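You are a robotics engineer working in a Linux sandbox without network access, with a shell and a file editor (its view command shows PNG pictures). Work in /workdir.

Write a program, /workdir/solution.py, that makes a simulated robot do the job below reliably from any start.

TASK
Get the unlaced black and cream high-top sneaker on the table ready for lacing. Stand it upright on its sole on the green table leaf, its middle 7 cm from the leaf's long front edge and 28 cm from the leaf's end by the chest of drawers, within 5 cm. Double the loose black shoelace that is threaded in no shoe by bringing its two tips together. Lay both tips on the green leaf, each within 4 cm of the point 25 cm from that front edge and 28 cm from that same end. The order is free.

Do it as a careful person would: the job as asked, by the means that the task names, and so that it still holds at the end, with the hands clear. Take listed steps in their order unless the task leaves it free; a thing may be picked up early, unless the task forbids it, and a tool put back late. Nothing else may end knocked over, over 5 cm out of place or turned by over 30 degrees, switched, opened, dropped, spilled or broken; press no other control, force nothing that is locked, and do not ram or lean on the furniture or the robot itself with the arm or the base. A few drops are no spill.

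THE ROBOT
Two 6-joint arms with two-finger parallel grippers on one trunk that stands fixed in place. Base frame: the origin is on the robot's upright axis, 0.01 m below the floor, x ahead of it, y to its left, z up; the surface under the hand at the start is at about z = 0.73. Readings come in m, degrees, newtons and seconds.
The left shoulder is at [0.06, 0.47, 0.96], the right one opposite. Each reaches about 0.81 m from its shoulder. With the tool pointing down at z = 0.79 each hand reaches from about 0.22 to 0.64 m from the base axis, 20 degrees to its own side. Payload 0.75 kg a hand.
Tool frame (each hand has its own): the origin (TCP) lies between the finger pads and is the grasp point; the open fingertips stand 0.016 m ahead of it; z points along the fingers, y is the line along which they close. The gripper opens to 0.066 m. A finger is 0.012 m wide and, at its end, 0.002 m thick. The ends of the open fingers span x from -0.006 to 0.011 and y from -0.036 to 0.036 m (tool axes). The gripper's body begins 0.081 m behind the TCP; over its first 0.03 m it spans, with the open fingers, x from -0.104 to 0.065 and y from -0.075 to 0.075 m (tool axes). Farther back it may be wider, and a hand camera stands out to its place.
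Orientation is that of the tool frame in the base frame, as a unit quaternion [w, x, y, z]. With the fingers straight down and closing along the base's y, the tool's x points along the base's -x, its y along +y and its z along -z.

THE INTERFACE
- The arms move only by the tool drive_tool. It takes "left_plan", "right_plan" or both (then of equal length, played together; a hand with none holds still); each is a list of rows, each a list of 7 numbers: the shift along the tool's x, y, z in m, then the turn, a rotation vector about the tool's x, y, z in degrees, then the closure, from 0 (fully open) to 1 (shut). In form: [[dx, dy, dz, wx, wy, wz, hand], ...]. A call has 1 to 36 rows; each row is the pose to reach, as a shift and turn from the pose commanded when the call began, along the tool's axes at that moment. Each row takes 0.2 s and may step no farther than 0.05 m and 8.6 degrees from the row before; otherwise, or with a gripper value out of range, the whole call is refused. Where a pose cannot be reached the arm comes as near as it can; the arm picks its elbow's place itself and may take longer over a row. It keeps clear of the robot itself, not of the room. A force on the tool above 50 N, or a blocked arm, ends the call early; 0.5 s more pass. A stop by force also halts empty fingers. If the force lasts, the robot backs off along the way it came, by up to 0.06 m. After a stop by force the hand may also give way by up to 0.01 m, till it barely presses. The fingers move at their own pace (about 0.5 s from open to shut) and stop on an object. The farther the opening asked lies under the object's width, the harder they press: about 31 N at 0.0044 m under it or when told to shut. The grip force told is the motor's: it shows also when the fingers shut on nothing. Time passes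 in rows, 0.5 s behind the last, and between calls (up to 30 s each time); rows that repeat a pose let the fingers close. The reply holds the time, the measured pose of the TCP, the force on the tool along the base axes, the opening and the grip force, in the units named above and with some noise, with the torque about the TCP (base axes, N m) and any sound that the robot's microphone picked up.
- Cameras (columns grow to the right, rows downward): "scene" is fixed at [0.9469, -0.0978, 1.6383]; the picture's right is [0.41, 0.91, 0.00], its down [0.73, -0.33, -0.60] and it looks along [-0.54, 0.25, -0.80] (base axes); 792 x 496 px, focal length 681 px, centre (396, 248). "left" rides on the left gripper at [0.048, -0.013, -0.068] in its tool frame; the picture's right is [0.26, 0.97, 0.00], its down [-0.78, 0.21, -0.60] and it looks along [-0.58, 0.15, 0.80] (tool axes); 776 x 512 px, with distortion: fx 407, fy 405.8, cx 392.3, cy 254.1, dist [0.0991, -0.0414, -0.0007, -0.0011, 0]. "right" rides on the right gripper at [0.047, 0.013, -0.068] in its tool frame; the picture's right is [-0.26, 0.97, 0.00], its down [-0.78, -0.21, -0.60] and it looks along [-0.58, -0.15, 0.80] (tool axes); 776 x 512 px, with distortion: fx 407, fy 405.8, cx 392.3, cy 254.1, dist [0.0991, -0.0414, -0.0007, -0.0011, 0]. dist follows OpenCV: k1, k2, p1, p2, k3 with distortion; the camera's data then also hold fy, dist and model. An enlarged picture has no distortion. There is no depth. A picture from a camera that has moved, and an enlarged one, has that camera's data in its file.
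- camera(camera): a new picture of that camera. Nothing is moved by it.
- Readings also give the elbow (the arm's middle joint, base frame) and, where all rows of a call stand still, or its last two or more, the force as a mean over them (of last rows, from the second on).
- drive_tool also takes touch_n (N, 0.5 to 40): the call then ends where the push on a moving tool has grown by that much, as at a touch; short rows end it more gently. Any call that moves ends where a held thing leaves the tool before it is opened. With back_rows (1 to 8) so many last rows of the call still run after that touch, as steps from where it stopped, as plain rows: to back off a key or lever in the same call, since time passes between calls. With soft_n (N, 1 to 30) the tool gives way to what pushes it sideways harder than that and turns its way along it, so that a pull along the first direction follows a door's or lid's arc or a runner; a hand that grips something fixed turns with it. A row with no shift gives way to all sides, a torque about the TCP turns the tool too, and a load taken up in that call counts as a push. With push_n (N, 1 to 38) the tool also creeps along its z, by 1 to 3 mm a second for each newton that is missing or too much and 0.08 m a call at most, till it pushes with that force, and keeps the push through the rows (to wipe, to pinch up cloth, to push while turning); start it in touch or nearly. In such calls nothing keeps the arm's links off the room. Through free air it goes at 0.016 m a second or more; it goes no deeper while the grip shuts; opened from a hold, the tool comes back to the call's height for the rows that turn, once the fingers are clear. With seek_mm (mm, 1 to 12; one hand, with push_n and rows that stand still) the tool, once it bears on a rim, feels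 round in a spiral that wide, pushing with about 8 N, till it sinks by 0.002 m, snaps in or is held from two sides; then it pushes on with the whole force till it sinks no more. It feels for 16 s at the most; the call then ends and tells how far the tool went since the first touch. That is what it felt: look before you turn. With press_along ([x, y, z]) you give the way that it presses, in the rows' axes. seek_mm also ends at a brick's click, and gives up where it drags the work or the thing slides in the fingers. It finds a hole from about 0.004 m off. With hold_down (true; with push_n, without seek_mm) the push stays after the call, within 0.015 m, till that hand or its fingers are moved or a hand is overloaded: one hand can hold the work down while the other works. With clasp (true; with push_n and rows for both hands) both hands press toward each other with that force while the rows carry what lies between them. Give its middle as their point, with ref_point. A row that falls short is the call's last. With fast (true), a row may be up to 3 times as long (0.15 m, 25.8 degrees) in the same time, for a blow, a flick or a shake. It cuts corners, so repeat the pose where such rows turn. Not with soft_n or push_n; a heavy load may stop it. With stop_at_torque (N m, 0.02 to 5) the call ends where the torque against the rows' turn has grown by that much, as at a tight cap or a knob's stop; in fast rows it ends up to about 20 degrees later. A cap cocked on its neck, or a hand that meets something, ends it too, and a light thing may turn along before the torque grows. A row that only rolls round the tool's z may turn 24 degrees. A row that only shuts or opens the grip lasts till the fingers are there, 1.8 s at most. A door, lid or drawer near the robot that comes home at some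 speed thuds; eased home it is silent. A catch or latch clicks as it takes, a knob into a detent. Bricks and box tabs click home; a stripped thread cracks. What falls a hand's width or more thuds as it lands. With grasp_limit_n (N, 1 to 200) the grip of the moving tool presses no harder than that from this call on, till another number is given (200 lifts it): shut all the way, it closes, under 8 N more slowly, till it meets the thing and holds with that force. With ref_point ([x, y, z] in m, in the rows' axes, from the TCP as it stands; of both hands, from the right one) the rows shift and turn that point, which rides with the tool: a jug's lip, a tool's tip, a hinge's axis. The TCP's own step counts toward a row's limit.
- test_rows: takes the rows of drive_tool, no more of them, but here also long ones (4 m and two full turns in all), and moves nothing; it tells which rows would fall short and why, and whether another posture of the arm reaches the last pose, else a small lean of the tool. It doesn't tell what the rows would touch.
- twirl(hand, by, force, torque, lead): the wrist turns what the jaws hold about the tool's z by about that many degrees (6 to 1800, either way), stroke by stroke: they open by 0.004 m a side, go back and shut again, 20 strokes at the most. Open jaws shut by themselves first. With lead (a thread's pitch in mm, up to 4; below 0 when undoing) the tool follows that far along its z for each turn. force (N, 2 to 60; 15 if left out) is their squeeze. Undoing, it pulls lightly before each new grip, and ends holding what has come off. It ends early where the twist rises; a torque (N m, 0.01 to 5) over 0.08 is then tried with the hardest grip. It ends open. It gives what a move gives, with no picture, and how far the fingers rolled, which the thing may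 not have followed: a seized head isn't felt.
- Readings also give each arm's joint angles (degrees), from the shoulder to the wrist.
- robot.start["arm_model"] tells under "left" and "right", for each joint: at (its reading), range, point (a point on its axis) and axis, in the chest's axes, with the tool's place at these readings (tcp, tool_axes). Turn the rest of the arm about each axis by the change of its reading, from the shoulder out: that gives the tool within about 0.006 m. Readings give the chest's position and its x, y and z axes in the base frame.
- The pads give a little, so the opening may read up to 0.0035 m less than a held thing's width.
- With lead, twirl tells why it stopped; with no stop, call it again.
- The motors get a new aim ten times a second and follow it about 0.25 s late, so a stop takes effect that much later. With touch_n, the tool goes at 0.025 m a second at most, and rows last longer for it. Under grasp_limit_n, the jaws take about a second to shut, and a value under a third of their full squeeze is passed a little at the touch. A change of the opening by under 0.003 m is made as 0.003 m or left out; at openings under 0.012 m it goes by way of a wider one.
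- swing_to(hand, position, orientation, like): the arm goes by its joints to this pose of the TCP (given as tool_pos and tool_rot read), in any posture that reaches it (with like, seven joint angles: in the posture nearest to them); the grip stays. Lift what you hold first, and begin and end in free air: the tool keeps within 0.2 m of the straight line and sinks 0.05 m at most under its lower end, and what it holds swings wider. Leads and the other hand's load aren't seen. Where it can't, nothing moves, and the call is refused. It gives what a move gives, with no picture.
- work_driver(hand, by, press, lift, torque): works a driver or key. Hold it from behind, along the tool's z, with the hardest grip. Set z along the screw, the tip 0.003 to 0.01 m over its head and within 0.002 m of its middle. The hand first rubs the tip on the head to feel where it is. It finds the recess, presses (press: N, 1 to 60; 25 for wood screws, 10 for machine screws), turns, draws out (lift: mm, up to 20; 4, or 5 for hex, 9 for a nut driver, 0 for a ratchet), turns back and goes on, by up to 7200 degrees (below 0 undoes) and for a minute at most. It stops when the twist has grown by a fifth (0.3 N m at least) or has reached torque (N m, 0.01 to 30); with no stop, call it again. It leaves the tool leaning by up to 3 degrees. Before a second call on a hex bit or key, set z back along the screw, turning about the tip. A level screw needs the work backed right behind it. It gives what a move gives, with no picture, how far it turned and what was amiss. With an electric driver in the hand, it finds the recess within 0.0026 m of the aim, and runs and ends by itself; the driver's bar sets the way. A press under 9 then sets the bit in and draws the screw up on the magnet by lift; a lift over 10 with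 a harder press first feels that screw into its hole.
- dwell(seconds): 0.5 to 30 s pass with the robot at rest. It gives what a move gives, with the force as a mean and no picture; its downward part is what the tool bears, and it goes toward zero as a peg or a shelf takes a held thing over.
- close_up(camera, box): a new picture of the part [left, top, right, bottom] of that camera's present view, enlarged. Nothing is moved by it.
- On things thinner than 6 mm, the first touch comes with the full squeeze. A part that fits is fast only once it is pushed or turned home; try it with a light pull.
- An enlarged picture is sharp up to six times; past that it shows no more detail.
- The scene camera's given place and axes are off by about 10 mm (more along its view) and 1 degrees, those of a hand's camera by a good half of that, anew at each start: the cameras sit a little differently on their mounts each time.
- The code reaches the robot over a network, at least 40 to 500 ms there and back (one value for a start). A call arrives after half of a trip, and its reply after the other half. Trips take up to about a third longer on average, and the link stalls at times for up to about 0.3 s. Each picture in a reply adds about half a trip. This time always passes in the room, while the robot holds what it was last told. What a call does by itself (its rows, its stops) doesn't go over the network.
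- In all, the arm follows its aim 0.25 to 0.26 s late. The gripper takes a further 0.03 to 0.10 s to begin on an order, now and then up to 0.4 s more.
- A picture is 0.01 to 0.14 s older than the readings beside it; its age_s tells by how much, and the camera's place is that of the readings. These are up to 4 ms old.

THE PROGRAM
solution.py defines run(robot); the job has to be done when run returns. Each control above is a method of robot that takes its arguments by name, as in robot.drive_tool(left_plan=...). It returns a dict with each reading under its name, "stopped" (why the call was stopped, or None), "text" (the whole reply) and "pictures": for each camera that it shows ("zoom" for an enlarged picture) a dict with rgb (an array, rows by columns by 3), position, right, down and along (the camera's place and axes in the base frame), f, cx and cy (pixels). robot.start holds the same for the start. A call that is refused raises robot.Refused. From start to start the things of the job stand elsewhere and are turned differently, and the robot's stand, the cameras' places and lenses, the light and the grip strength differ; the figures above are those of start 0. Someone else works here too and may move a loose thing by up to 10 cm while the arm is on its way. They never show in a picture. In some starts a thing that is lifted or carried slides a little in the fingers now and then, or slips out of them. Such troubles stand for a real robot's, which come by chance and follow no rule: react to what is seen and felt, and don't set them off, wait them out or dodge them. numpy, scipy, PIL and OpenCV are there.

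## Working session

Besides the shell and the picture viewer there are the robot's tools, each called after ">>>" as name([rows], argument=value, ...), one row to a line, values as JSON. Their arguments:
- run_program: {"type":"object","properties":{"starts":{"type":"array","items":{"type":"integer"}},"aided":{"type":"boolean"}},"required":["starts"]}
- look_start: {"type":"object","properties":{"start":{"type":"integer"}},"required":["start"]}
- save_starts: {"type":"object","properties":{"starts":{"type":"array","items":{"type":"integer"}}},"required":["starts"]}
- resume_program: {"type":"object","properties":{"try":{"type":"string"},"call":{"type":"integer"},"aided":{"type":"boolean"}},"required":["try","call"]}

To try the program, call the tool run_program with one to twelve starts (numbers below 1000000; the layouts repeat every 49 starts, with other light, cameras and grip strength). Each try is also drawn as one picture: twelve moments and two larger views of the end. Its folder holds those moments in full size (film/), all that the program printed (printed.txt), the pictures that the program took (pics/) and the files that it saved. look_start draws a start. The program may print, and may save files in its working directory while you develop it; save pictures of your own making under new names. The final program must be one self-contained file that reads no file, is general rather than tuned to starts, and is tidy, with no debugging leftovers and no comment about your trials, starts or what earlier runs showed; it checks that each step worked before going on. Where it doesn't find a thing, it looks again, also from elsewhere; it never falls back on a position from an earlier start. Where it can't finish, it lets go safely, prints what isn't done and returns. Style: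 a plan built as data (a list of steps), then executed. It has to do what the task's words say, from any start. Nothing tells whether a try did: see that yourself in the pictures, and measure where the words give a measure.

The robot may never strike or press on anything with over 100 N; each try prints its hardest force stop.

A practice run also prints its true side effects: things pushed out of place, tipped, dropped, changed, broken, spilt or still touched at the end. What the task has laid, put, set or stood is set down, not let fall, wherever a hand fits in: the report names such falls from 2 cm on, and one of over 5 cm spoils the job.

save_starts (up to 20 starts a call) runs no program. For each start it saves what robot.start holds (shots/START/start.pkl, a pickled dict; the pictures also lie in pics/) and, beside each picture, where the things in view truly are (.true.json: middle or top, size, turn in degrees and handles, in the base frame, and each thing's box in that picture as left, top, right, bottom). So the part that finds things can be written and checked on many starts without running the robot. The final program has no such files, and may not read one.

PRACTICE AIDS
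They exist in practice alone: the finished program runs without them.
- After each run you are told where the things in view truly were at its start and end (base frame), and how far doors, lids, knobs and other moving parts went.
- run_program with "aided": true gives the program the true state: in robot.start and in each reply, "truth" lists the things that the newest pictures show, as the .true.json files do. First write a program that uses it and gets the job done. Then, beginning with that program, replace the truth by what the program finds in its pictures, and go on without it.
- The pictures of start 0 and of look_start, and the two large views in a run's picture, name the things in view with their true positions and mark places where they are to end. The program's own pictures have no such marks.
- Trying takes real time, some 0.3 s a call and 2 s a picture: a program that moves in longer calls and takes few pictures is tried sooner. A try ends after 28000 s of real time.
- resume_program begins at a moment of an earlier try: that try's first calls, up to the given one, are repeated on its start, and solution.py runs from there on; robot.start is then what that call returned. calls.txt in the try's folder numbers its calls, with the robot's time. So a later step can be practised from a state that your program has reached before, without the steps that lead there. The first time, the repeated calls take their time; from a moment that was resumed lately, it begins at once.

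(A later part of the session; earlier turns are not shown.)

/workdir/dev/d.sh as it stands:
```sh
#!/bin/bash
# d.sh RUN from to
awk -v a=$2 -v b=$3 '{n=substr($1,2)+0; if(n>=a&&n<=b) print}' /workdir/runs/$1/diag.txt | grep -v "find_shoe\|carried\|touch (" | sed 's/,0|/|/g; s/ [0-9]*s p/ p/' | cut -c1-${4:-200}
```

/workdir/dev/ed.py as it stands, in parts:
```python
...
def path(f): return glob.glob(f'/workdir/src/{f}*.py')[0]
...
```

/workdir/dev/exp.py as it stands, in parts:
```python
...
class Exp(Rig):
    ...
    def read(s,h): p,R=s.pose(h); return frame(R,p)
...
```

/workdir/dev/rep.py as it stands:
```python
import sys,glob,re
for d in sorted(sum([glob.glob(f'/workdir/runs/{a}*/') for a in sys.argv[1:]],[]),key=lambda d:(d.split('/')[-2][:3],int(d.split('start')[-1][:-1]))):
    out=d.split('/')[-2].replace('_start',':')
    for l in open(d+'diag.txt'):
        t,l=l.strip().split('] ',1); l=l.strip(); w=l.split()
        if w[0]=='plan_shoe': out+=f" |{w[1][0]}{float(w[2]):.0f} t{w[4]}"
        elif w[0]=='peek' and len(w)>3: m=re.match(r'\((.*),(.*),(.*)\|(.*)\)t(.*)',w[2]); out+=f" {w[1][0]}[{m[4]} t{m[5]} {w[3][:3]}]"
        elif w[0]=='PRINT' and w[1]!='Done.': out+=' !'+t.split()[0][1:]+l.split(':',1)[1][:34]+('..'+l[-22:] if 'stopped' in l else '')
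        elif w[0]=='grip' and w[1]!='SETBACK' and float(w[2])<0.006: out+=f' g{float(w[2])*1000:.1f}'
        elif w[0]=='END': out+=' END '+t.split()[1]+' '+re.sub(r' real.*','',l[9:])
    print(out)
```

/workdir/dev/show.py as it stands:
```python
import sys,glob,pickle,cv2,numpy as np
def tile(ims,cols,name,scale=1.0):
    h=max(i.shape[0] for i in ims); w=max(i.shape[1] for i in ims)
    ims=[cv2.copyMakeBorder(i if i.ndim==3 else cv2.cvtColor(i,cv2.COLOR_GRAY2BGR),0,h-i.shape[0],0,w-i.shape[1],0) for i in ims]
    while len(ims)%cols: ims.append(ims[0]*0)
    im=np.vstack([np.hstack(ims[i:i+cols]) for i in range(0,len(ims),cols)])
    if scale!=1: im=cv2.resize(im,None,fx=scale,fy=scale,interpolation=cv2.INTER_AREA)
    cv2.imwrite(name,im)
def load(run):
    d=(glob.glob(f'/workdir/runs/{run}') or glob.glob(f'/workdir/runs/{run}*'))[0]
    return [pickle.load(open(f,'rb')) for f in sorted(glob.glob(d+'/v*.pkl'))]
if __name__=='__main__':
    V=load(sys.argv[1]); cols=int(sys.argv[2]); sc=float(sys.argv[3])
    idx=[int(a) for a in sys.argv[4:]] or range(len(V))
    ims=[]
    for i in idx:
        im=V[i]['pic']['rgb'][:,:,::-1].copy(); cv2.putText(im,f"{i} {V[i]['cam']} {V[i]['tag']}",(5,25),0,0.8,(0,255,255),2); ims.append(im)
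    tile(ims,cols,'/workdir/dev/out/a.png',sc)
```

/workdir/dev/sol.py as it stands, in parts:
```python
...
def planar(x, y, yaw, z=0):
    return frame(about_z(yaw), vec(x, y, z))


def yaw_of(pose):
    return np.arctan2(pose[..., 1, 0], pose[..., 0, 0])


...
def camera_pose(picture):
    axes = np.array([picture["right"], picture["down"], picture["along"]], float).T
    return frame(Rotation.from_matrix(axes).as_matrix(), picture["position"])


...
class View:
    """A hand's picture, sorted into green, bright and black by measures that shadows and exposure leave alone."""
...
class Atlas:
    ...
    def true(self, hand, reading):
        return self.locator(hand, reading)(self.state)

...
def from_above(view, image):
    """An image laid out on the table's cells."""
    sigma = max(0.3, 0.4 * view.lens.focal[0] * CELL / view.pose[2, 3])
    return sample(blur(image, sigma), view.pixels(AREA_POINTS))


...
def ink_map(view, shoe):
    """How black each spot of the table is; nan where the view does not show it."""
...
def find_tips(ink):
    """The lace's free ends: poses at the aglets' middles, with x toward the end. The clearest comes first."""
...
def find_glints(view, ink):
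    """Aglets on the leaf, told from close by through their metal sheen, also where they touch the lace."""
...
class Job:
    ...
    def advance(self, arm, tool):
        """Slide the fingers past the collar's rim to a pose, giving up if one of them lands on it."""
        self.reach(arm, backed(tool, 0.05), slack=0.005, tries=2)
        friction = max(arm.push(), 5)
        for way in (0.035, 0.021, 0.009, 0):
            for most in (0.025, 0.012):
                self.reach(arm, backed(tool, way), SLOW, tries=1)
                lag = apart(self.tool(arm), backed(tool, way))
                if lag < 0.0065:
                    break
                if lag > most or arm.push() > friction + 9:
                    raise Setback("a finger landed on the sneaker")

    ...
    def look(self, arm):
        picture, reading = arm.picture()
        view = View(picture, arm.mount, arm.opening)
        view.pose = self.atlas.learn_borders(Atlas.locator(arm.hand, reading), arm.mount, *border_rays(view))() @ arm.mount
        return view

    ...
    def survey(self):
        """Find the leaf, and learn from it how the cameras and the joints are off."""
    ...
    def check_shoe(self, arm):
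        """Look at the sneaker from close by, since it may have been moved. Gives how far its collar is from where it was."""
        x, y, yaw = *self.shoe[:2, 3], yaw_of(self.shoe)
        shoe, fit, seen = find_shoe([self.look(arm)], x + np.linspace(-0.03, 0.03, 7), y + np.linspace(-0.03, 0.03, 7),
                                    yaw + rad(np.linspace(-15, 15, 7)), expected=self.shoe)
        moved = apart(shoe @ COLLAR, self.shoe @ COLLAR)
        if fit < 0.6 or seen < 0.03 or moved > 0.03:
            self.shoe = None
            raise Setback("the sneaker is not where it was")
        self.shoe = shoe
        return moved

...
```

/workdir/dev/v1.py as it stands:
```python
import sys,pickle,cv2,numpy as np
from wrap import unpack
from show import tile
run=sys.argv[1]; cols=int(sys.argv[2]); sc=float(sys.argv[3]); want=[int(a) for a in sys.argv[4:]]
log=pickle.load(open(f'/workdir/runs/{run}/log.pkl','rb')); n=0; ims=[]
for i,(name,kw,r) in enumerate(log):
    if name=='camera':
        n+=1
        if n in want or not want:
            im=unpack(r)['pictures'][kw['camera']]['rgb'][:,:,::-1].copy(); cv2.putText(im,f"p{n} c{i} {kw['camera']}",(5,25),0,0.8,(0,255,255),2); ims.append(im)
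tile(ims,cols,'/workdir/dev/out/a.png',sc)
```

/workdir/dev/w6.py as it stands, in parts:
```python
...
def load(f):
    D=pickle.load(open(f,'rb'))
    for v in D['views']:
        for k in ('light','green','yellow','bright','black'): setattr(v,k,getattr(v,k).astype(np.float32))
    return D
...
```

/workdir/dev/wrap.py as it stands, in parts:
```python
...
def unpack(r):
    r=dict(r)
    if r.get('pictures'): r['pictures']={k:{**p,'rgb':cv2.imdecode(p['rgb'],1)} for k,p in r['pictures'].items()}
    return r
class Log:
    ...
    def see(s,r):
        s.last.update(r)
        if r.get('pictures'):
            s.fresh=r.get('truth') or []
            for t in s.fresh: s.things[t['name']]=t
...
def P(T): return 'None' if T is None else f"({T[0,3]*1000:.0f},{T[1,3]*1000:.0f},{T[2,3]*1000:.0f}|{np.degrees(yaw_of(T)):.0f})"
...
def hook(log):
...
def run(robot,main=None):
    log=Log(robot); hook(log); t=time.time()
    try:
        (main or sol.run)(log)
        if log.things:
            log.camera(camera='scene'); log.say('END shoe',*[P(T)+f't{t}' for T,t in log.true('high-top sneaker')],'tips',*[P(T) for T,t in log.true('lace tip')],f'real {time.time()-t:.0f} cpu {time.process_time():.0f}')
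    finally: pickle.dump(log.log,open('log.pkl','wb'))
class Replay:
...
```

>>> run_program(starts=[147033,166605,171510,176418,181319,186222,191125,196026,200929,205835,210742,215641], aided=true)

```text
start 147033: the program ran to its end; ended at 729 s after 395 calls; force stops 0; side effects: none; picture: runs/046_start147033/film.png
truly, at the start (base frame, m): high-top sneaker middle [0.566, -0.038, 0.799], turned -29.0 degrees; table front leaf top [0.364, 0.323, 0.723], turned -87.0 degrees; lace tip middle [0.461, 0.254, 0.725], turned 59.0 degrees; lace tip middle [0.425, -0.238, 0.725], turned -70.0 degrees; left-foot high-top tongue middle [0.569, -0.04, 0.812], turned to -0.6 degrees (shut -14.0, open 5.0); shoelace middle [0.429, 0.043, 0.725]; brass wire brush middle [0.643, 0.356, 0.737], turned 13.0 degrees; brass wire brush middle [0.648, 0.338, 0.728], turned 11.0 degrees; scrubbing brush middle [0.641, 0.399, 0.741], turned 12.0 degrees; steel wire brush middle [0.645, 0.373, 0.728], turned 12.0 degrees; toothbrush middle [0.616, 0.445, 0.762], turned 12.0 degrees
truly, at the end (base frame, m): high-top sneaker middle [0.285, 0.007, 0.799], turned 105.0 degrees; table front leaf top [0.364, 0.323, 0.723], turned -87.0 degrees; lace tip middle [0.461, -0.028, 0.725], turned -37.0 degrees; lace tip middle [0.478, 0.002, 0.725], turned 21.0 degrees
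truly, parts that move: left-foot high-top tongue turns from -14 (shut) to 5 (open) degrees: -0.6 at the start, -2.5 to -0.6 on the way, -2.5 at the end
stand the sneaker at its place: the sneaker is not where it 
lay one lace tip at its place: the aglet is not between the 
Done.

start 166605: the program ran to its end; ended at 409 s after 212 calls; force stops 0; side effects: none; picture: runs/046_start166605/film.png
truly, at the start (base frame, m): high-top sneaker middle [0.459, 0.001, 0.787], turned -176.0 degrees; table front leaf top [0.33, 0.351, 0.711], turned -93.0 degrees; lace tip middle [0.386, 0.215, 0.713], turned 90.0 degrees; lace tip middle [0.386, -0.182, 0.713], turned 97.0 degrees; left-foot high-top tongue middle [0.455, 0.001, 0.8], turned to -0.6 degrees (shut -14.0, open 5.0); shoelace middle [0.623, 0.076, 0.713]
truly, at the end (base frame, m): high-top sneaker middle [0.237, 0.036, 0.787], turned 88.0 degrees; table front leaf top [0.33, 0.351, 0.711], turned -93.0 degrees; lace tip middle [0.413, 0.035, 0.713], turned -167.0 degrees; lace tip middle [0.427, 0.024, 0.713], turned 55.0 degrees
truly, parts that move: left-foot high-top tongue turns from -14 (shut) to 5 (open) degrees: -0.6 at the start, -1.6 to -0.6 on the way, -1.6 at the end
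Done.

start 171510: the program ran to its end; ended at 356 s after 210 calls; force stops 0; side effects: none; picture: runs/046_start171510/film.png
truly, at the start (base frame, m): high-top sneaker middle [0.521, -0.06, 0.789], turned -98.0 degrees; table front leaf top [0.311, 0.351, 0.713], turned -89.0 degrees; lace tip middle [0.42, 0.285, 0.715], turned -36.0 degrees; lace tip middle [0.38, -0.175, 0.715], turned -166.0 degrees; left-foot high-top tongue middle [0.52, -0.064, 0.802], turned to -0.6 degrees (shut -14.0, open 5.0); tin lid middle [0.722, -0.019, 0.719], turned -89.0 degrees; tin lid middle [0.749, -0.155, 0.728], turned -109.0 degrees; shoe wax tin middle [0.749, -0.155, 0.722], turned -109.0 degrees; shoelace middle [0.611, 0.144, 0.715]; shoe wax tin middle [0.724, 0.064, 0.722], turned -79.0 degrees
truly, at the end (base frame, m): high-top sneaker middle [0.251, 0.028, 0.789], turned 92.0 degrees; lace tip middle [0.413, 0.039, 0.715], turned -24.0 degrees; lace tip middle [0.427, 0.028, 0.715], turned 102.0 degrees
truly, parts that move: left-foot high-top tongue turns from -14 (shut) to 5 (open) degrees: -0.6 at the start, -2.1 to -0.6 on the way, -2.1 at the end
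Done.

start 176418: the program ran to its end; ended at 548 s after 306 calls; force stops 1, the hardest at 50 N; side effects: none; picture: runs/046_start176418/film.png
truly, at the start (base frame, m): high-top sneaker middle [0.558, -0.047, 0.803], turned 120.0 degrees; table front leaf top [0.391, 0.273, 0.728], turned -95.0 degrees; lace tip middle [0.488, 0.167, 0.729], turned -171.0 degrees; lace tip middle [0.421, -0.206, 0.729], turned -152.0 degrees; left-foot high-top tongue middle [0.556, -0.044, 0.816], turned to -0.6 degrees (shut -14.0, open 5.0)
truly, at the end (base frame, m): high-top sneaker middle [0.274, -0.04, 0.803], turned -100.0 degrees; table front leaf top [0.391, 0.273, 0.728], turned -95.0 degrees; lace tip middle [0.471, -0.041, 0.729], turned -124.0 degrees; lace tip middle [0.46, -0.06, 0.729], turned 141.0 degrees
truly, parts that move: left-foot high-top tongue turns from -14 (shut) to 5 (open) degrees: -0.6 at the start, -2.8 to -0.6 on the way, -2.8 at the end; small spray bottle trigger turns from 0 (shut) to 20 (open) degrees: -0 at the start, -0 to -0 on the way, -0 at the end
stand the sneaker at its place: the sneaker is not where it 
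stand the sneaker at its place: it slid in the fingers
lay the other tip beside it: the left hand was stopped: stop
Done.

start 181319: the program ran to its end; ended at 581 s after 322 calls; force stops 0; side effects: none; picture: runs/046_start181319/film.png
truly, at the start (base frame, m): high-top sneaker middle [0.594, 0.094, 0.803], turned 96.0 degrees; table front leaf top [0.339, 0.394, 0.728], turned -83.0 degrees; lace tip middle [0.418, 0.332, 0.729], turned 85.0 degrees; lace tip middle [0.478, -0.145, 0.729], turned 114.0 degrees; left-foot high-top tongue middle [0.593, 0.097, 0.816], turned to -0.6 degrees (shut -14.0, open 5.0); brass wire brush middle [0.615, 0.446, 0.741], turned 17.0 degrees; shoelace middle [0.666, 0.182, 0.729]; brass wire brush middle [0.621, 0.429, 0.732], turned 15.0 degrees; scrubbing brush middle [0.609, 0.489, 0.745], turned 16.0 degrees; steel wire brush middle [0.616, 0.463, 0.732], turned 16.0 degrees; toothbrush middle [0.582, 0.533, 0.766], turned 16.0 degrees
truly, at the end (base frame, m): high-top sneaker middle [0.305, 0.069, 0.803], turned 95.0 degrees; table front leaf top [0.339, 0.394, 0.728], turned -83.0 degrees; lace tip middle [0.478, 0.104, 0.729], turned -170.0 degrees; lace tip middle [0.484, 0.079, 0.729], turned 45.0 degrees; left-foot high-top tongue middle [0.305, 0.071, 0.813], turned to -3.3 degrees (shut -14.0, open 5.0)
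truly, parts that move: left-foot high-top tongue turns from -14 (shut) to 5 (open) degrees: -0.6 at the start, -3.8 to -0.6 on the way, -3.3 at the end
stand the sneaker at its place: a finger landed on the sneak
stand the sneaker at its place: it slid in the fingers
stand the sneaker at its place: it slid in the fingers
Done.

start 186222: the program ran to its end; ended at 549 s after 290 calls; force stops 0; side effects: none; picture: runs/046_start186222/film.png
truly, at the start (base frame, m): high-top sneaker middle [0.581, -0.01, 0.796], turned 105.0 degrees; table front leaf top [0.348, 0.346, 0.72], turned -90.0 degrees; lace tip middle [0.421, 0.248, 0.721], turned 100.0 degrees; lace tip middle [0.364, -0.224, 0.721], turned 47.0 degrees; left-foot high-top tongue middle [0.58, -0.007, 0.809], turned to -0.6 degrees (shut -14.0, open 5.0); shoelace middle [0.633, 0.057, 0.722]; tin lid middle [0.772, -0.172, 0.735], turned -110.0 degrees; tin lid middle [0.748, -0.035, 0.725], turned -90.0 degrees; shoe wax tin middle [0.772, -0.172, 0.728], turned -110.0 degrees
truly, at the end (base frame, m): high-top sneaker middle [0.288, 0.02, 0.796], turned 78.0 degrees; table front leaf top [0.348, 0.346, 0.72], turned -90.0 degrees; lace tip middle [0.448, 0.033, 0.721], turned -160.0 degrees; lace tip middle [0.45, 0.021, 0.723], turned -8.0 degrees
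truly, parts that move: left-foot high-top tongue turns from -14 (shut) to 5 (open) degrees: -0.6 at the start, -2.5 to -0.6 on the way, -2.5 at the end; small spray bottle trigger turns from 0 (shut) to 20 (open) degrees: -0 at the start, -0 to -0 on the way, -0 at the end
stand the sneaker at its place: a finger landed on the sneak
stand the sneaker at its place: the sneaker is not where it 
stand the sneaker at its place: a finger landed on the sneak
Done.

start 191125: the program ran to its end; ended at 372 s after 214 calls; force stops 0; side effects: none; picture: runs/046_start191125/film.png
truly, at the start (base frame, m): high-top sneaker middle [0.498, 0.001, 0.79], turned 101.0 degrees; table front leaf top [0.348, 0.32, 0.715], turned -94.0 degrees; lace tip middle [0.42, 0.292, 0.716], turned -49.0 degrees; lace tip middle [0.468, -0.146, 0.716], turned -70.0 degrees; left-foot high-top tongue middle [0.498, 0.005, 0.803], turned to -0.6 degrees (shut -14.0, open 5.0); tin lid middle [0.72, -0.088, 0.72], turned -94.0 degrees; shoelace middle [0.653, 0.079, 0.716]; tin lid middle [0.734, -0.226, 0.729], turned -114.0 degrees; brass wire brush middle [0.629, 0.319, 0.728], turned 6.0 degrees; brass wire brush middle [0.631, 0.301, 0.719], turned 4.0 degrees; shoe wax tin middle [0.734, -0.226, 0.723], turned -114.0 degrees; shoe wax tin middle [0.73, -0.006, 0.723], turned -84.0 degrees; scrubbing brush middle [0.631, 0.362, 0.732], turned 5.0 degrees; steel wire brush middle [0.633, 0.336, 0.719], turned 5.0 degrees; toothbrush middle [0.613, 0.41, 0.753], turned 5.0 degrees
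truly, at the end (base frame, m): high-top sneaker middle [0.253, 0.008, 0.79], turned -97.0 degrees; table front leaf top [0.348, 0.32, 0.715], turned -94.0 degrees; lace tip middle [0.412, -0.001, 0.716], turned -37.0 degrees; lace tip middle [0.429, -0.012, 0.716], turned -140.0 degrees
truly, parts that move: left-foot high-top tongue turns from -14 (shut) to 5 (open) degrees: -0.6 at the start, -1.6 to -0.6 on the way, -1.6 at the end
Done.

start 196026: the program ran to its end; ended at 508 s after 302 calls; force stops 0; side effects: none; picture: runs/046_start196026/film.png
truly, at the start (base frame, m): high-top sneaker middle [0.527, -0.1, 0.797], turned -86.0 degrees; table front leaf top [0.301, 0.321, 0.721], turned -89.0 degrees; lace tip middle [0.453, 0.303, 0.723], turned 138.0 degrees; left-foot high-top tongue middle [0.528, -0.103, 0.81], turned to -0.6 degrees (shut -14.0, open 5.0); shoelace middle [0.596, 0.116, 0.723]; brass wire brush middle [0.581, 0.346, 0.735], turned 12.0 degrees; brass wire brush middle [0.585, 0.328, 0.726], turned 9.0 degrees; steel wire brush middle [0.583, 0.363, 0.726], turned 11.0 degrees; scrubbing brush middle [0.58, 0.389, 0.739], turned 10.0 degrees; toothbrush middle [0.557, 0.435, 0.76], turned 11.0 degrees; tin lid middle [0.71, -0.051, 0.727], turned -89.0 degrees; tin lid middle [0.736, -0.188, 0.736], turned -109.0 degrees; plastic tub middle [0.581, 0.473, 0.744], turned -85.0 degrees; shoe wax tin middle [0.736, -0.188, 0.73], turned -109.0 degrees; shoe wax tin middle [0.712, 0.032, 0.73], turned -79.0 degrees
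truly, at the end (base frame, m): high-top sneaker middle [0.251, 0.002, 0.797], turned -82.0 degrees; table front leaf top [0.301, 0.321, 0.721], turned -89.0 degrees; lace tip middle [0.41, 0.016, 0.723], turned -114.0 degrees; lace tip middle [0.399, 0.004, 0.723], turned 169.0 degrees
truly, parts that move: left-foot high-top tongue turns from -14 (shut) to 5 (open) degrees: -0.6 at the start, -2.3 to -0.6 on the way, -2.3 at the end; carton lid turns from 0 (shut) to 150 (open) degrees: -0 at the start, -0 to -0 on the way, -0 at the end
Done.

start 200929: the program ran to its end; ended at 423 s after 241 calls; force stops 0; side effects: none; picture: runs/046_start200929/film.png
truly, at the start (base frame, m): high-top sneaker middle [0.595, 0.098, 0.798], turned 85.0 degrees; table front leaf top [0.32, 0.344, 0.722], turned -86.0 degrees; lace tip middle [0.39, 0.308, 0.724], turned 65.0 degrees; lace tip middle [0.362, -0.202, 0.724], turned -177.0 degrees; left-foot high-top tongue middle [0.595, 0.102, 0.811], turned to -0.5 degrees (shut -14.0, open 5.0); brass wire brush middle [0.599, 0.382, 0.736], turned 14.0 degrees; brass wire brush middle [0.603, 0.364, 0.727], turned 12.0 degrees; scrubbing brush middle [0.595, 0.424, 0.74], turned 13.0 degrees; steel wire brush middle [0.6, 0.398, 0.727], turned 13.0 degrees; toothbrush middle [0.57, 0.47, 0.761], turned 13.0 degrees; shoelace middle [0.619, 0.122, 0.724]; plastic tub middle [0.592, 0.509, 0.745], turned -83.0 degrees
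truly, at the end (base frame, m): high-top sneaker middle [0.266, 0.021, 0.798], turned 96.0 degrees; table front leaf top [0.32, 0.344, 0.722], turned -86.0 degrees; lace tip middle [0.446, 0.047, 0.724], turned -177.0 degrees; lace tip middle [0.444, 0.03, 0.724], turned 115.0 degrees
truly, parts that move: left-foot high-top tongue turns from -14 (shut) to 5 (open) degrees: -0.5 at the start, -1.8 to -0.5 on the way, -1.8 at the end
stand the sneaker at its place: the sneaker is not where it 
stand the sneaker at its place: the sneaker is not where it 
Done.

start 205835: the program ran to its end; ended at 350 s after 205 calls; force stops 0; side effects: none; picture: runs/046_start205835/film.png
truly, at the start (base frame, m): high-top sneaker middle [0.554, 0.085, 0.804], turned -126.0 degrees; table front leaf top [0.348, 0.38, 0.729], turned -89.0 degrees; lace tip middle [0.409, 0.227, 0.73], turned -175.0 degrees; lace tip middle [0.432, -0.096, 0.73], turned -150.0 degrees; left-foot high-top tongue middle [0.552, 0.082, 0.817], turned to -0.6 degrees (shut -14.0, open 5.0); brass wire brush middle [0.628, 0.402, 0.742], turned 11.0 degrees; brass wire brush middle [0.632, 0.384, 0.733], turned 9.0 degrees; scrubbing brush middle [0.627, 0.445, 0.746], turned 10.0 degrees; steel wire brush middle [0.63, 0.418, 0.733], turned 10.0 degrees; toothbrush middle [0.604, 0.491, 0.767], turned 10.0 degrees; shoelace middle [0.664, 0.144, 0.73]; plastic tub middle [0.629, 0.529, 0.751], turned -86.0 degrees
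truly, at the end (base frame, m): high-top sneaker middle [0.303, 0.063, 0.804], turned 77.0 degrees; table front leaf top [0.348, 0.38, 0.729], turned -89.0 degrees; lace tip middle [0.449, 0.072, 0.73], turned -149.0 degrees; lace tip middle [0.459, 0.059, 0.73], turned 148.0 degrees; left-foot high-top tongue middle [0.304, 0.066, 0.816], turned to -1.9 degrees (shut -14.0, open 5.0)
truly, parts that move: left-foot high-top tongue turns from -14 (shut) to 5 (open) degrees: -0.6 at the start, -1.9 to -0.6 on the way, -1.9 at the end; carton lid turns from 0 (shut) to 150 (open) degrees: -0 at the start, -0 to -0 on the way, -0 at the end
Done.

start 210742: the program ran to its end; ended at 392 s after 218 calls; force stops 0; side effects: none; picture: runs/046_start210742/film.png
truly, at the start (base frame, m): high-top sneaker middle [0.544, 0.037, 0.789], turned 67.0 degrees; table front leaf top [0.361, 0.332, 0.713], turned -92.0 degrees; lace tip middle [0.462, 0.149, 0.715], turned 42.0 degrees; lace tip middle [0.382, -0.205, 0.715], turned 5.0 degrees; left-foot high-top tongue middle [0.545, 0.04, 0.802], turned to -0.6 degrees (shut -14.0, open 5.0); shoelace middle [0.624, 0.053, 0.715]; tin lid middle [0.748, -0.063, 0.719], turned -92.0 degrees; tin lid middle [0.767, -0.2, 0.728], turned -112.0 degrees
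truly, at the end (base frame, m): high-top sneaker middle [0.278, 0.014, 0.789], turned -92.0 degrees; table front leaf top [0.361, 0.332, 0.713], turned -92.0 degrees; lace tip middle [0.455, 0.024, 0.715], turned 173.0 degrees; lace tip middle [0.463, 0.004, 0.715], turned -143.0 degrees
truly, parts that move: left-foot high-top tongue turns from -14 (shut) to 5 (open) degrees: -0.6 at the start, -2.2 to -0.6 on the way, -2.2 at the end
Done.

start 215641: the program ran to its end; ended at 491 s after 290 calls; force stops 1, the hardest at 50 N; side effects: none; picture: runs/046_start215641/film.png
truly, at the start (base frame, m): high-top sneaker middle [0.533, 0.041, 0.801], turned 97.0 degrees; table front leaf top [0.285, 0.347, 0.726], turned -86.0 degrees; lace tip middle [0.332, 0.28, 0.727], turned -38.0 degrees; lace tip middle [0.468, -0.173, 0.727], turned 38.0 degrees; left-foot high-top tongue middle [0.533, 0.044, 0.814], turned to -0.6 degrees (shut -14.0, open 5.0); shoelace middle [0.613, 0.139, 0.727]; brass wire brush middle [0.569, 0.369, 0.73], turned 12.0 degrees; brass wire brush middle [0.564, 0.387, 0.739], turned 15.0 degrees
truly, at the end (base frame, m): high-top sneaker middle [0.265, 0.029, 0.801], turned 87.0 degrees; table front leaf top [0.285, 0.347, 0.726], turned -86.0 degrees; lace tip middle [0.398, 0.035, 0.727], turned -22.0 degrees; lace tip middle [0.416, 0.03, 0.727], turned -90.0 degrees
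truly, parts that move: left-foot high-top tongue turns from -14 (shut) to 5 (open) degrees: -0.6 at the start, -2.5 to -0.6 on the way, -2.5 at the end
lay the other tip beside it: the left hand was stopped: stop
Done.
```

```bash
cd /workdir/dev; export OMP_NUM_THREADS=1; python3 rep.py 046 | sed 's/[pfc]\[[^]]*\] //g; s/the sneaker is not where it was/MOVED/g; s/it slid in the fingers/SLID/g; s/a finger landed on the sneaker/LANDED/g' | cut -c1-240; for r in 147033 176418 186222 200929; do grep -B3 "PRINT.*not where" ../runs/046_start$r/diag.txt | grep -v "PRINT\|SETB" | cut -c1-110; done; python3 c20.py 046 | cut -c1-80
```

```text
046:147033 |r8 t19 !18 MOVED |l8 t18 |r4 t8 |r2 t8 g1.8 g1.8 g0.0 !274 the aglet is not between the fing g2.1 g1.8 END 728s (55,286,76|102)t0 tips (228,242,2|-40) (247,271,2|18)
046:166605 |l13 t30 |r1 t8 g2.0 g2.0 END 409s (74,278,76|91)t0 tips (249,286,2|-164) (264,276,2|58)
046:171510 |l7 t19 |r6 t13 g2.0 g2.0 END 356s (84,276,76|91)t0 tips (247,284,2|-25) (260,273,2|101)
046:176418 |r12 t24 |l10 t19 |l0 t8 !113 MOVED |l0 t8 !153 SLID g1.8 !235 the left hand was stopped: stoppe..e force on the tool pa g1.8 END 548s (61,275,75|-95)t0 tips (257,292,1|-119) (248,272,1|146)
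046:181319 |r19 t42 !26 LANDED |l21 t42 !60 SLID |r8 t18 !102 SLID |l6 t13 |r0 t8 g1.8 g1.8 END 581s (77,279,75|88)t0 tips (253,293,1|-177) (256,267,1|38)
046:186222 |r10 t24 !27 LANDED |r11 t24 !48 MOVED |r12 t24 !71 LANDED |r12 t16 |l3 t14 g1.7 g1.6 END 549s (90,272,76|78)t0 tips (250,285,1|-160) (252,272,3|-8)
046:191125 |r6 t13 |l4 t13 g2.0 g1.7 END 372s (77,280,75|-93)t0 tips (236,282,1|-33) (254,272,1|-136)
046:196026 |l9 t24 |r6 t8 |l1 t8 g1.8 g1.6 g1.6 END 508s (94,279,76|-83)t0 tips (254,291,2|-115) (242,279,2|168)
046:200929 |r17 t37 !19 MOVED |r21 t37 !35 MOVED |l21 t42 |r0 t8 g1.8 g1.8 END 423s (74,279,76|92)t0 tips (255,292,2|179) (252,276,2|111)
046:205835 |l10 t19 |r6 t14 g1.5 g1.8 END 350s (99,281,75|76)t0 tips (246,288,1|-150) (255,275,1|147)
046:210742 |r7 t19 |l2 t5 g1.6 g1.8 END 392s (78,277,76|-90)t0 tips (255,293,2|175) (263,273,2|-141)
046:215641 |r8 t18 |l4 t14 |r2 t8 g1.6 !221 the left hand was stopped: stoppe..e force on the tool pa g1.6 END 491s (108,282,75|83)t0 tips (241,278,1|-26) (259,272,1|-94)
[14 30s p4] stock shoe (335,226,0|-31) true (333,226,76|-32)t0 leads (242,523,0|54)1.1 (184,34,0|-70)0.7 true 
[14 30s p4] plan_shoe right 7.6 (232,296,126|-123) 19 -> (124,374,126|-111) 19
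[18 54s p5]   find_shoe (335,228,0|-34) fit 0.54 seen 0.2141 true (333,226,76|-32)t0
[107 192s p16] plan_shoe left 0.2 (78,410,124|169) 8 -> (74,405,124|-179) 8
[111 211s p17]   find_shoe (55,288,0|-104) fit 0.91 seen 0.1843 true (53,289,75|-101)t0
[113 214s p18]   find_shoe (106,239,0|-106) fit 0.80 seen 0.1048 true (99,240,75|-105)t0
[44 93s p10] stock shoe (384,238,0|102) true (381,237,76|101)t0 leads (224,500,0|99)1.2 (167,28,0|49)2.2 true 
[44 93s p10] plan_shoe right 10.9 (419,118,127|-166) 24 -> (269,288,127|-146) 24
[48 111s p11]   find_shoe (385,240,0|104) fit -0.01 seen 0.1850 true (381,237,76|101)t0
[14 28s p4] stock shoe (410,336,0|82) true (407,333,76|81)t0 leads (158,51,0|179)1.6 (217,556,0|63)0.8 true (2
[14 28s p4] plan_shoe right 17.0 (408,217,125|4) 37 -> (232,387,125|24) 37
[19 51s p5]   find_shoe (412,334,0|81) fit 0.54 seen 0.1655 true (407,333,76|81)t0
--
[30 77s p9] stock shoe (410,336,0|82) true (407,333,76|81)t0 leads (157,51,0|179)2.2 (218,558,0|65)0.8 true (2
[30 77s p9] plan_shoe right 20.6 (409,218,125|4) 37 -> (232,388,125|24) 37
[35 99s p10]   find_shoe (411,334,0|82) fit 0.60 seen 0.1669 true (407,333,76|81)t0
tart200929 ar   0 tt  8 o 20.0>19.7 dz 27 t  1 tips moved [0, 7] n2
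tart210742 ar   0 tt  5 o 20.4>20.2 dz 34 t  3 tips moved [0] n2
tart166605 ar   1 tt  8 o 21.1>20.7 dz 30 t  1 tips moved [0, 3] n2
tart171510 ar   1 tt 13 o 17.9>17.5 dz 29 t  2 tips moved [0] n2
tart215641 ar   1 tt 14 o 18.8>18.0 dz 32 t  7 tips moved [0] n2
tart181319 ar   2 tt  8 o 20.0>19.5 dz 29 t  2 tips moved [0, 0] n2
tart191125 ar   2 tt 13 o 17.5>17.5 dz 30 t  1 tips moved [0, 0] n2
tart196026 ar   2 tt  8 o 20.9>20.7 dz 34 t  4 tips moved [0, 0] n2
tart215641 ar   2 tt  8 o 20.4>20.0 dz 32 t  3 tips moved [0, 0] n2
tart147033 ar   4 tt  8 o 25.2>23.4 dz 40 t  6 tips moved [0, 0] n2
tart147033 ar   5 tt  8 o 21.9>21.3 dz 30 t  2 tips moved [0, 0] n2
tart186222 ar   7 tt 14 o 17.8>17.2 dz 30 t  7 tips moved [0] n2
tart205835 ar  11 tt 14 o 18.7>16.8 dz 18 t  2 tips moved [0, 2] n2
tart176418 ar  84 tt 19 o 14.0>12.7 dz 13 t  7 tips moved [6, 0] n2
```

```bash
cd /workdir/dev; export OMP_NUM_THREADS=1; ./d.sh 046_start147033 170 400 170 | grep -v "peek pinch"; cat w3.py
```

```text
[171 p28]   tips (243,523|55)0.78/24 true (243,524,2|56)t1 (183,35,2|-69)t1
[171 p28] plan_tip left 0.2 (243,524,16|-125) 0 -> (249,291,17|167) 12
[181 p28] grip left 0.0018 (246,523,15|-124) [-8.  4. 16.]
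[205 p29]   tips (277,330|26)0.62/50 true (275,330,2|30)t2 (183,35,2|-69)t1
[205 p29] sorted goal (250,289|-14) laid leads (277,330|26) (184,37|-69) (240,237|-60)
[215 p33] stock shoe (54,286|102) true (55,286,76|102)t0 leads (184,36|-66)0.9 (275,329|36)0.4 true (275,330,2|30)t2 (183,35,2|-69)t1
[215 p33] plan_tip left 1.5 (275,331,17|-153) 11 -> (229,261,17|150) 18
[219 p34]   tips (276,330|29)0.82/21 true (275,330,2|30)t2 (183,35,2|-69)t1
[219 p34] plan_tip left 1.5 (274,331,17|-150) 11 -> (229,261,16|163) 18
[229 p34] grip left 0.0018 (275,330,18|-150) [-7.  6.  7.]
[252 p35]   tips (236,236|-10)0.63/20 true (235,238,4|-13)t174 (183,35,2|-69)t1
[252 p35] sorted goal (250,289|-18) laid leads (236,236|-10) (184,36|-66)
[262 p39] stock shoe (54,286|102) true (55,286,76|102)t0 leads (185,36|-70)1.0 true (235,238,4|-13)t174 (183,35,2|-69)t1
[262 p39] plan_tip right 1.2 (235,236,17|170) 8 -> (241,284,18|-145) 18
[265 p40]   tips (184,36|-68)0.90/27 (237,241|-9)0.31/24 true (235,238,4|-13)t174 (183,35,2|-69)t1
[265 p40] plan_tip right 1.3 (236,241,17|-174) 8 -> (243,279,17|-147) 18
[274 p40] grip right 0.0 (241,244,23|-175) [4. 4. 6.]
[274 p40] PRINT lay one lace tip at its place: the aglet is not between the fingers
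[287 p44] stock shoe (54,286|102) true (55,286,76|102)t0 leads (155,321|-39)0.8 (184,37|-68)1.0 true (230,230,2|-42)t167 (183,35,2|-69)t1
[287 p44] plan_tip right 1.5 (236,241,17|-174) 8 -> (243,279,17|-147) 18
[291 p45]   tips (235,230|-36)0.21/24 true (230,230,2|-42)t167 (183,35,2|-69)t1
[291 p45] plan_tip right 2.3 (234,231,17|159) 8 -> (242,289,17|-162) 18
[300 p45] grip right 0.0021 (237,233,22|159) [-20. -23.   8.]
[323 p46]   tips  true (227,240,2|-41)t180 (183,35,2|-68)t1
[323 p46] sorted goal (250,271|19) laid (245,292|62) leads (155,321|-39) (184,37|-68)
[333 p50] stock shoe (55,286|102) true (55,286,76|102)t0 leads (185,37|-66)0.8 true (227,240,2|-41)t180 (183,35,2|-68)t1
[333 p50] plan_tip left 5.7 (161,321,16|154) 17 -> (260,302,17|127) 12
[336 p51]   tips  true (227,240,2|-41)t180 (183,35,2|-68)t1
[338 p52]   tips  true (227,240,2|-41)t180 (183,35,2|-68)t1
[338 p52] plan_tip right 1.3 (186,34,16|114) 8 -> (256,279,18|-106) 24
[342 p53]   tips (184,38|-69)0.83/12 true (227,240,2|-41)t180 (183,35,2|-68)t1
[342 p53] plan_tip right 0.8 (184,37,16|111) 0 -> (245,263,16|-176) 18
[352 p53] grip right 0.0018 (188,39,17|111) [-13.  -6.  15.]
[376 p54]   tips (249,273|17)0.26/25 true (228,242,2|-40)t180 (247,271,2|18)t165
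[376 p54] sorted goal (246,268|5) laid (249,273|17) (245,292|62) leads
[386 p58] stock shoe (55,286|102) true (55,286,76|102)t0 leads (248,272|-158)0.5 true (228,242,2|-40)t180 (247,271,2|18)t165
[387 p58] PRINT Done.
[388 p59] END shoe (55,286,76|102)t0 tips (228,242,2|-40) (247,271,2|18) real 1187 cpu 98
import sys,io
from wrap import *
run_=sys.argv[1]; nums=list(map(int,sys.argv[2:]))
log=pickle.load(open(f'/workdir/runs/{run_}/log.pkl','rb'))
last={}; n=0; out=[]
st=unpack(log[0][2])
class R0: start=st
arms={h:Arm(R0,h) for h in HANDS}
pics={h:[arms[h].first_picture] for h in HANDS}
for name,kw,r in log[:16]:
    if name=='camera': pics[kw['camera']].append(unpack(r)['pictures'][kw['camera']])
for h in HANDS: arms[h].mount=fit_mount(pics[h],arms[h].given_mount)
for name,kw,r in log:
    last.update(r)
    if name=='camera':
        n+=1
        if n in nums:
            h=kw['camera']; p=unpack(r)['pictures'][h]; v=View(p,arms[h].mount,last[h+'_opening'])
            g=lambda a:np.repeat((np.clip(np.nan_to_num(a),0,1)*255).astype(np.uint8)[...,None],3,2)
            out.append(np.vstack([p['rgb'],g(shoe_images(v,2)[0]/2+.5),np.dstack([g(v.bright)[...,0],g(v.green)[...,0],g(v.yellow/0.225)[...,0]])]))
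cv2.imwrite('out/a.png',cv2.resize(np.hstack(out)[...,::-1],None,fx=.45,fy=.45,interpolation=cv2.INTER_AREA))
```

```bash
cd /workdir/dev; export OMP_NUM_THREADS=1; python3 v1.py 046_start147033 3 0.6 28 29 35 45 46 54; awk '$1>=296 && $1<=322' ../runs/046_start147033/moves.txt | cut -c1-70 | awk 'NR%2'
```

```text
296 r err [1. 2. 1.] F 31 z 23 elb 34 o30.0 touch_down
298 r err [2. 2. 5.] F 26 z 22 elb 34 o30.0 touch_down
302 r err [-3. -1. -2.] F 35 z 33 elb 35 o1.8 convey
304 r err [ 1. -0. -0.] F 35 z 35 elb 36 o1.8 convey
306 r err [ 0. -1. -0.] F 34 z 35 elb 37 o1.8 convey
308 r err [-0. -0. -0.] F 17 z 35 elb 38 o1.8 convey
310 r err [-0. -1. -4.] F 10 z 31 elb 37 o1.8 convey
312 r err [2. 1. 4.] F 26 z 39 elb 36 o1.8 convey
314 r err [-0.  3.  3.] F 5 z 26 elb 36 o1.8 touch_down
316 r err [0. 1. 5.] F 14 z 21 elb 36 o1.8 touch_down
320 r err [-1. -1. -7.] F 8 z 64 elb 37 o11.7 withdraw
```

View /workdir/dev/out/a.png

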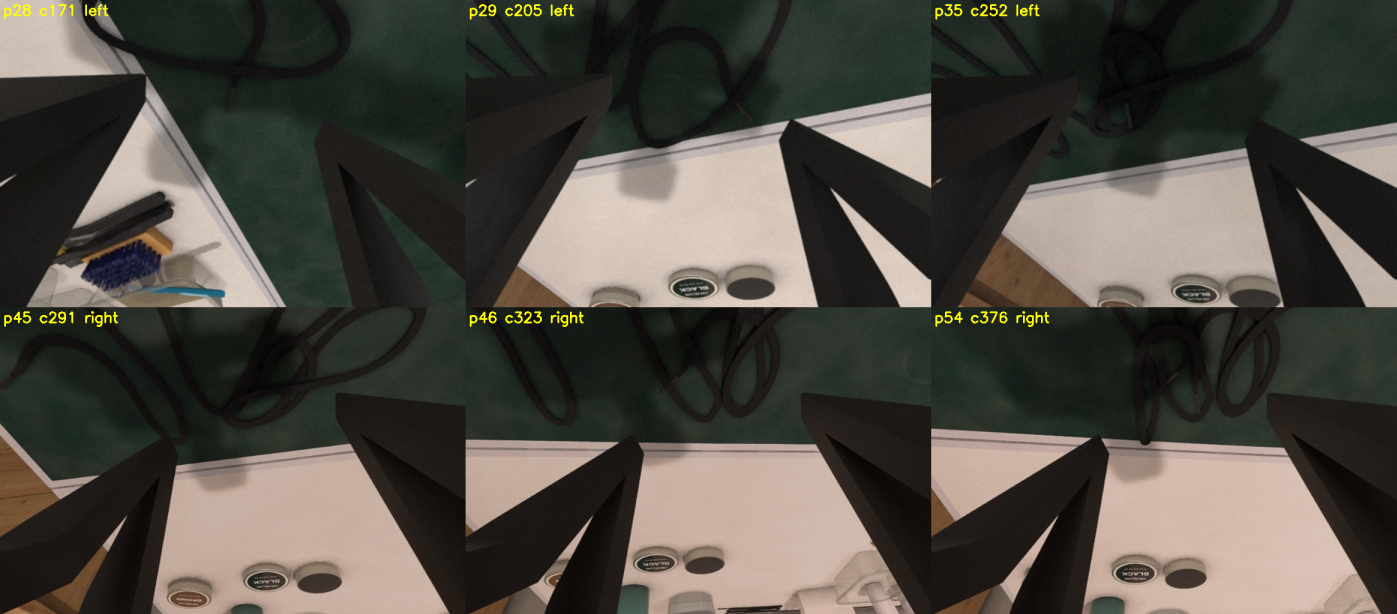

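```bash
cd /workdir/dev; export OMP_NUM_THREADS=1; cat > c23.py <<'E'
import re,glob,sys,json,numpy as np
pose=r'\((-?\d+),(-?\d+),(-?\d+)\|(-?\d+)\)'
pts=lambda s:[np.array(list(map(int,m[:2]))) for m in re.findall(pose,s)]
n=0
for d in sorted(sum([glob.glob(f'/workdir/runs/{a}_*') for a in sys.argv[1:]],[])):
    L=open(d+'/diag.txt').read().split('\n')
    for i,l in enumerate(L):
        if 'sorted goal' in l and ' tips ' in L[i-1]:
            n+=1; seen,true=map(pts,L[i-1].split('true')); laid=pts(l.split('laid')[1].split('leads')[0])
            for p in laid:
                if not any(np.hypot(*(p-s))<1.5 for s in seen): print(d[14:].replace('start',''),l.split(']')[0].split()[-1],'unseen',p,'true',*true,'seen',*seen)
print(n)
E
python3 c23.py 030 031 040 041 042 045 046; python3 - <<'E'
import glob,json,os
out=[]
for s in range(49):
    for f in glob.glob(f'/workdir/shots/{s}/pics/*scene.true.json'):
        T=json.load(open(f)); T=T if isinstance(T,list) else T.get('things',T)
        d={t['name']:t for t in T}
        if 'shoelace' in d and 'table front leaf' in d and d['shoelace']['centre'][0]-d['table front leaf']['top'][0]<0.17: out.append(s)
print(out)
E
```

```text
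030_5045 p26 unseen [271 280] true [255 285] [271 284] seen [255 284]
041_112740 p35 unseen [250 295] true [250 300] [252 284] seen [252 285]
041_112740 p46 unseen [250 295] true [250 300] [253 277] seen [254 279]
042_127440 p42 unseen [250 276] true [245 362] [292 321] seen [293 322]
045_147033 p58 unseen [254 280] true [271 333] [ 85 149] seen [272 331]
046_147033 p46 unseen [245 292] true [227 240] [183  35] seen
046_147033 p54 unseen [245 292] true [228 242] [247 271] seen [249 273]
163
[3, 4, 33, 38, 45]
```

```bash
cd /workdir/dev; export OMP_NUM_THREADS=1; cat > y1.py <<'E'
import sys,io,importlib.util
from wrap import *
import wrap
def views(run):
    f=f'out/views_{run}.pkl'
    log=Log(Replay(run),io.StringIO()); log.keep=True; hook(log); sol.print=lambda *a:None
    log.r.__dict__['camera0']=1
    class NoPeek(Replay): pass
    inner=log.r
    class W:
        start=inner.start; Refused=inner.Refused
        def camera(s,camera): return {} if camera=='scene' else inner.camera(camera=camera)
        def __getattr__(s,n): return getattr(inner,n)
    log.r=W()
    try: sol.run(log)
    except Replay.End as e: print('end',e)
    return log.views
if __name__=='__main__':
    V=views(sys.argv[1]); rows=[]
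    for v in V:
        if str(v.n) in sys.argv[2:]:
            pickle.dump(v,open(f'out/v_{sys.argv[1]}_{v.n}.pkl','wb'))
            ink=ink_map(v,v.shoe)
            print(v.n,'tips',[P(t.pose)+f'{t.score:.2f}' for t in find_tips(ink)],'glints',[P(t.pose)+f'{t.score:.2f}' for t in find_glints(v,ink)],'true',[P(T) for T,t in v.true_tips])
            tone=from_above(v,np.log(v.light+0.1)-0.42*v.green)
            c=np.s_[170:290,240:380]
            rows.append(np.hstack([np.nan_to_num(ink[c],nan=.5),(tone[c]+1.2)/1.2,from_above(v,v.light)[c]/1.3]))
    cv2.imwrite('out/a.png',cv2.resize(np.clip(np.vstack(rows),0,1)*255,None,fx=2.5,fy=2.5))
E
python3 y1.py 046_start147033 45 46 54
```

```text
45 tips [] glints ['(235,230,0|-36)0.21'] true ['(230,230,2|-42)', '(183,35,2|-69)']
46 tips [] glints [] true ['(227,240,2|-41)', '(183,35,2|-68)']
54 tips [] glints ['(249,273,0|17)0.26'] true ['(228,242,2|-40)', '(247,271,2|18)'][ WARN:0@105.270] global loadsave.cpp:1063 imwrite_ Unsupported depth image for selected encoder is fallbacked to CV_8U.
```

View /workdir/dev/out/a.png

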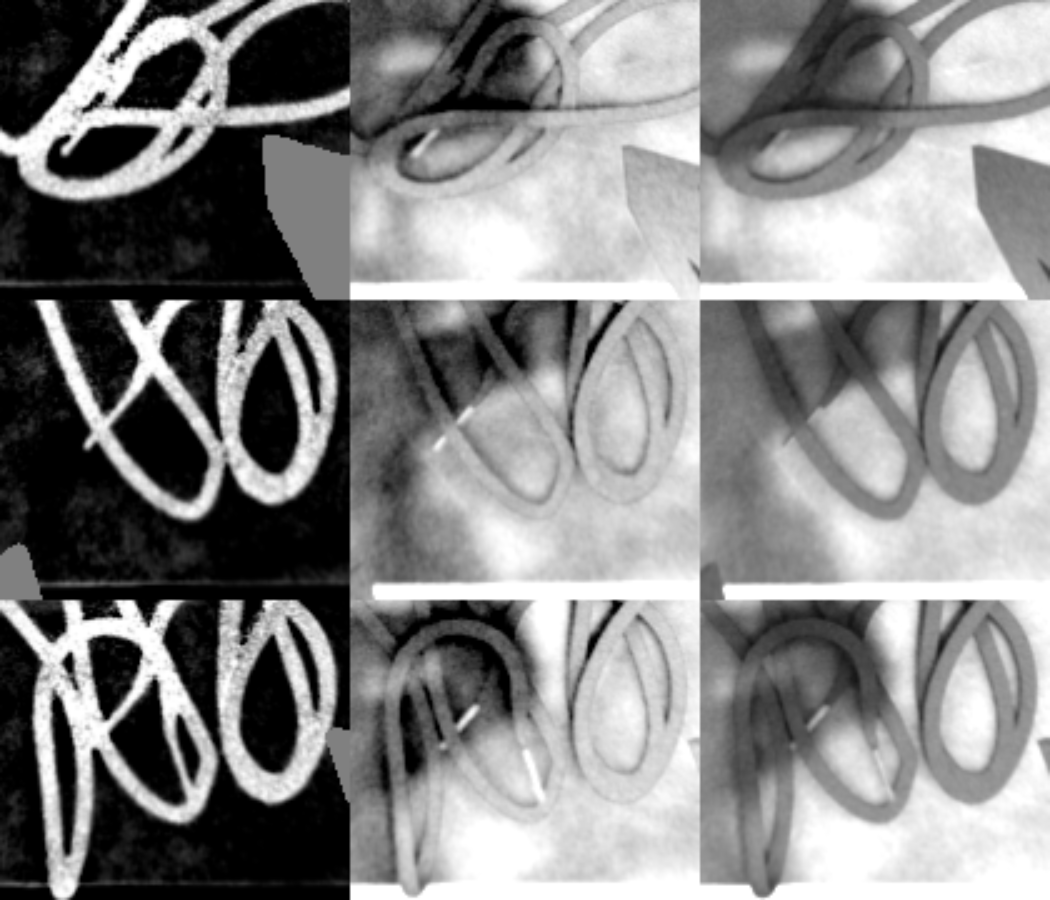

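```bash
cd /workdir/dev; export OMP_NUM_THREADS=1; mkdir -p cv; cat > y2.py <<'E'
import sys,glob,os,re
from wrap import *
def collect(run):
    rp=Replay(run); log=Log(rp,open(os.devnull,'w')); job=Job(log); job.survey()
    diag=open(f'/workdir/runs/{run}/diag.txt').read()
    kinds={int(a):'tips' for a in re.findall(r' p(\d+)\]   tips',diag)}
    stock={int(a) for a in re.findall(r' p(\d+)\] stock',diag)}
    kinds.update({int(a):'shoe' for a in re.findall(r' p(\d+)\]   find_shoe',diag) if int(a) not in stock})
    n=log.npic; out=[]; shoe=job.shoe
    for name,kw,r in rp.log[rp.i+1:]:
        if name!='camera': log.see({k:v for k,v in r.items() if k!='pictures'}); continue
        n+=1; h=kw['camera']
        if h=='scene': continue
        log.see(r)
        if log.true('high-top sneaker'): T=log.true('high-top sneaker')[0][0]; shoe=planar(T[0,3],T[1,3],yaw_of(T))
        if n not in kinds: continue
        arm=job.arms[h]; arm.opening=log.last[h+'_opening']; p=unpack(r)['pictures'][h]
        arm.picture=lambda:(p,camera_pose(p)@inv(arm.given_mount))
        v=job.look(arm)
        out.append(dict(run=run,n=n,kind=kinds[n],pic=r['pictures'][h],mount=arm.mount,opening=arm.opening,pose=v.pose,shoe=shoe,tips=[T for T,t in log.true('lace tip')],hand=h))
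    pickle.dump(out,open(f'cv/{run}.pkl','wb'))
def items(kind,pat='*'):
    for f in sorted(glob.glob(f'cv/{pat}.pkl')):
        for D in pickle.load(open(f,'rb')):
            if D['kind']==kind:
                D['pic']={**D['pic'],'rgb':cv2.imdecode(D['pic']['rgb'],1)}
                v=sol.View(D['pic'],D['mount'],D['opening']); v.pose=D['pose']; yield D,v
if __name__=='__main__':
    for d in sorted(sum([glob.glob(f'/workdir/runs/{a}_*') for a in sys.argv[1:]],[])):
        try: collect(os.path.basename(d))
        except Exception as e: print(d,repr(e))
E
(python3 y2.py 046 040 & python3 y2.py 045 041 042; wait) 2>&1 | tail; ls cv | wc -l; du -sh cv
```

```text
49
283M	cv
```

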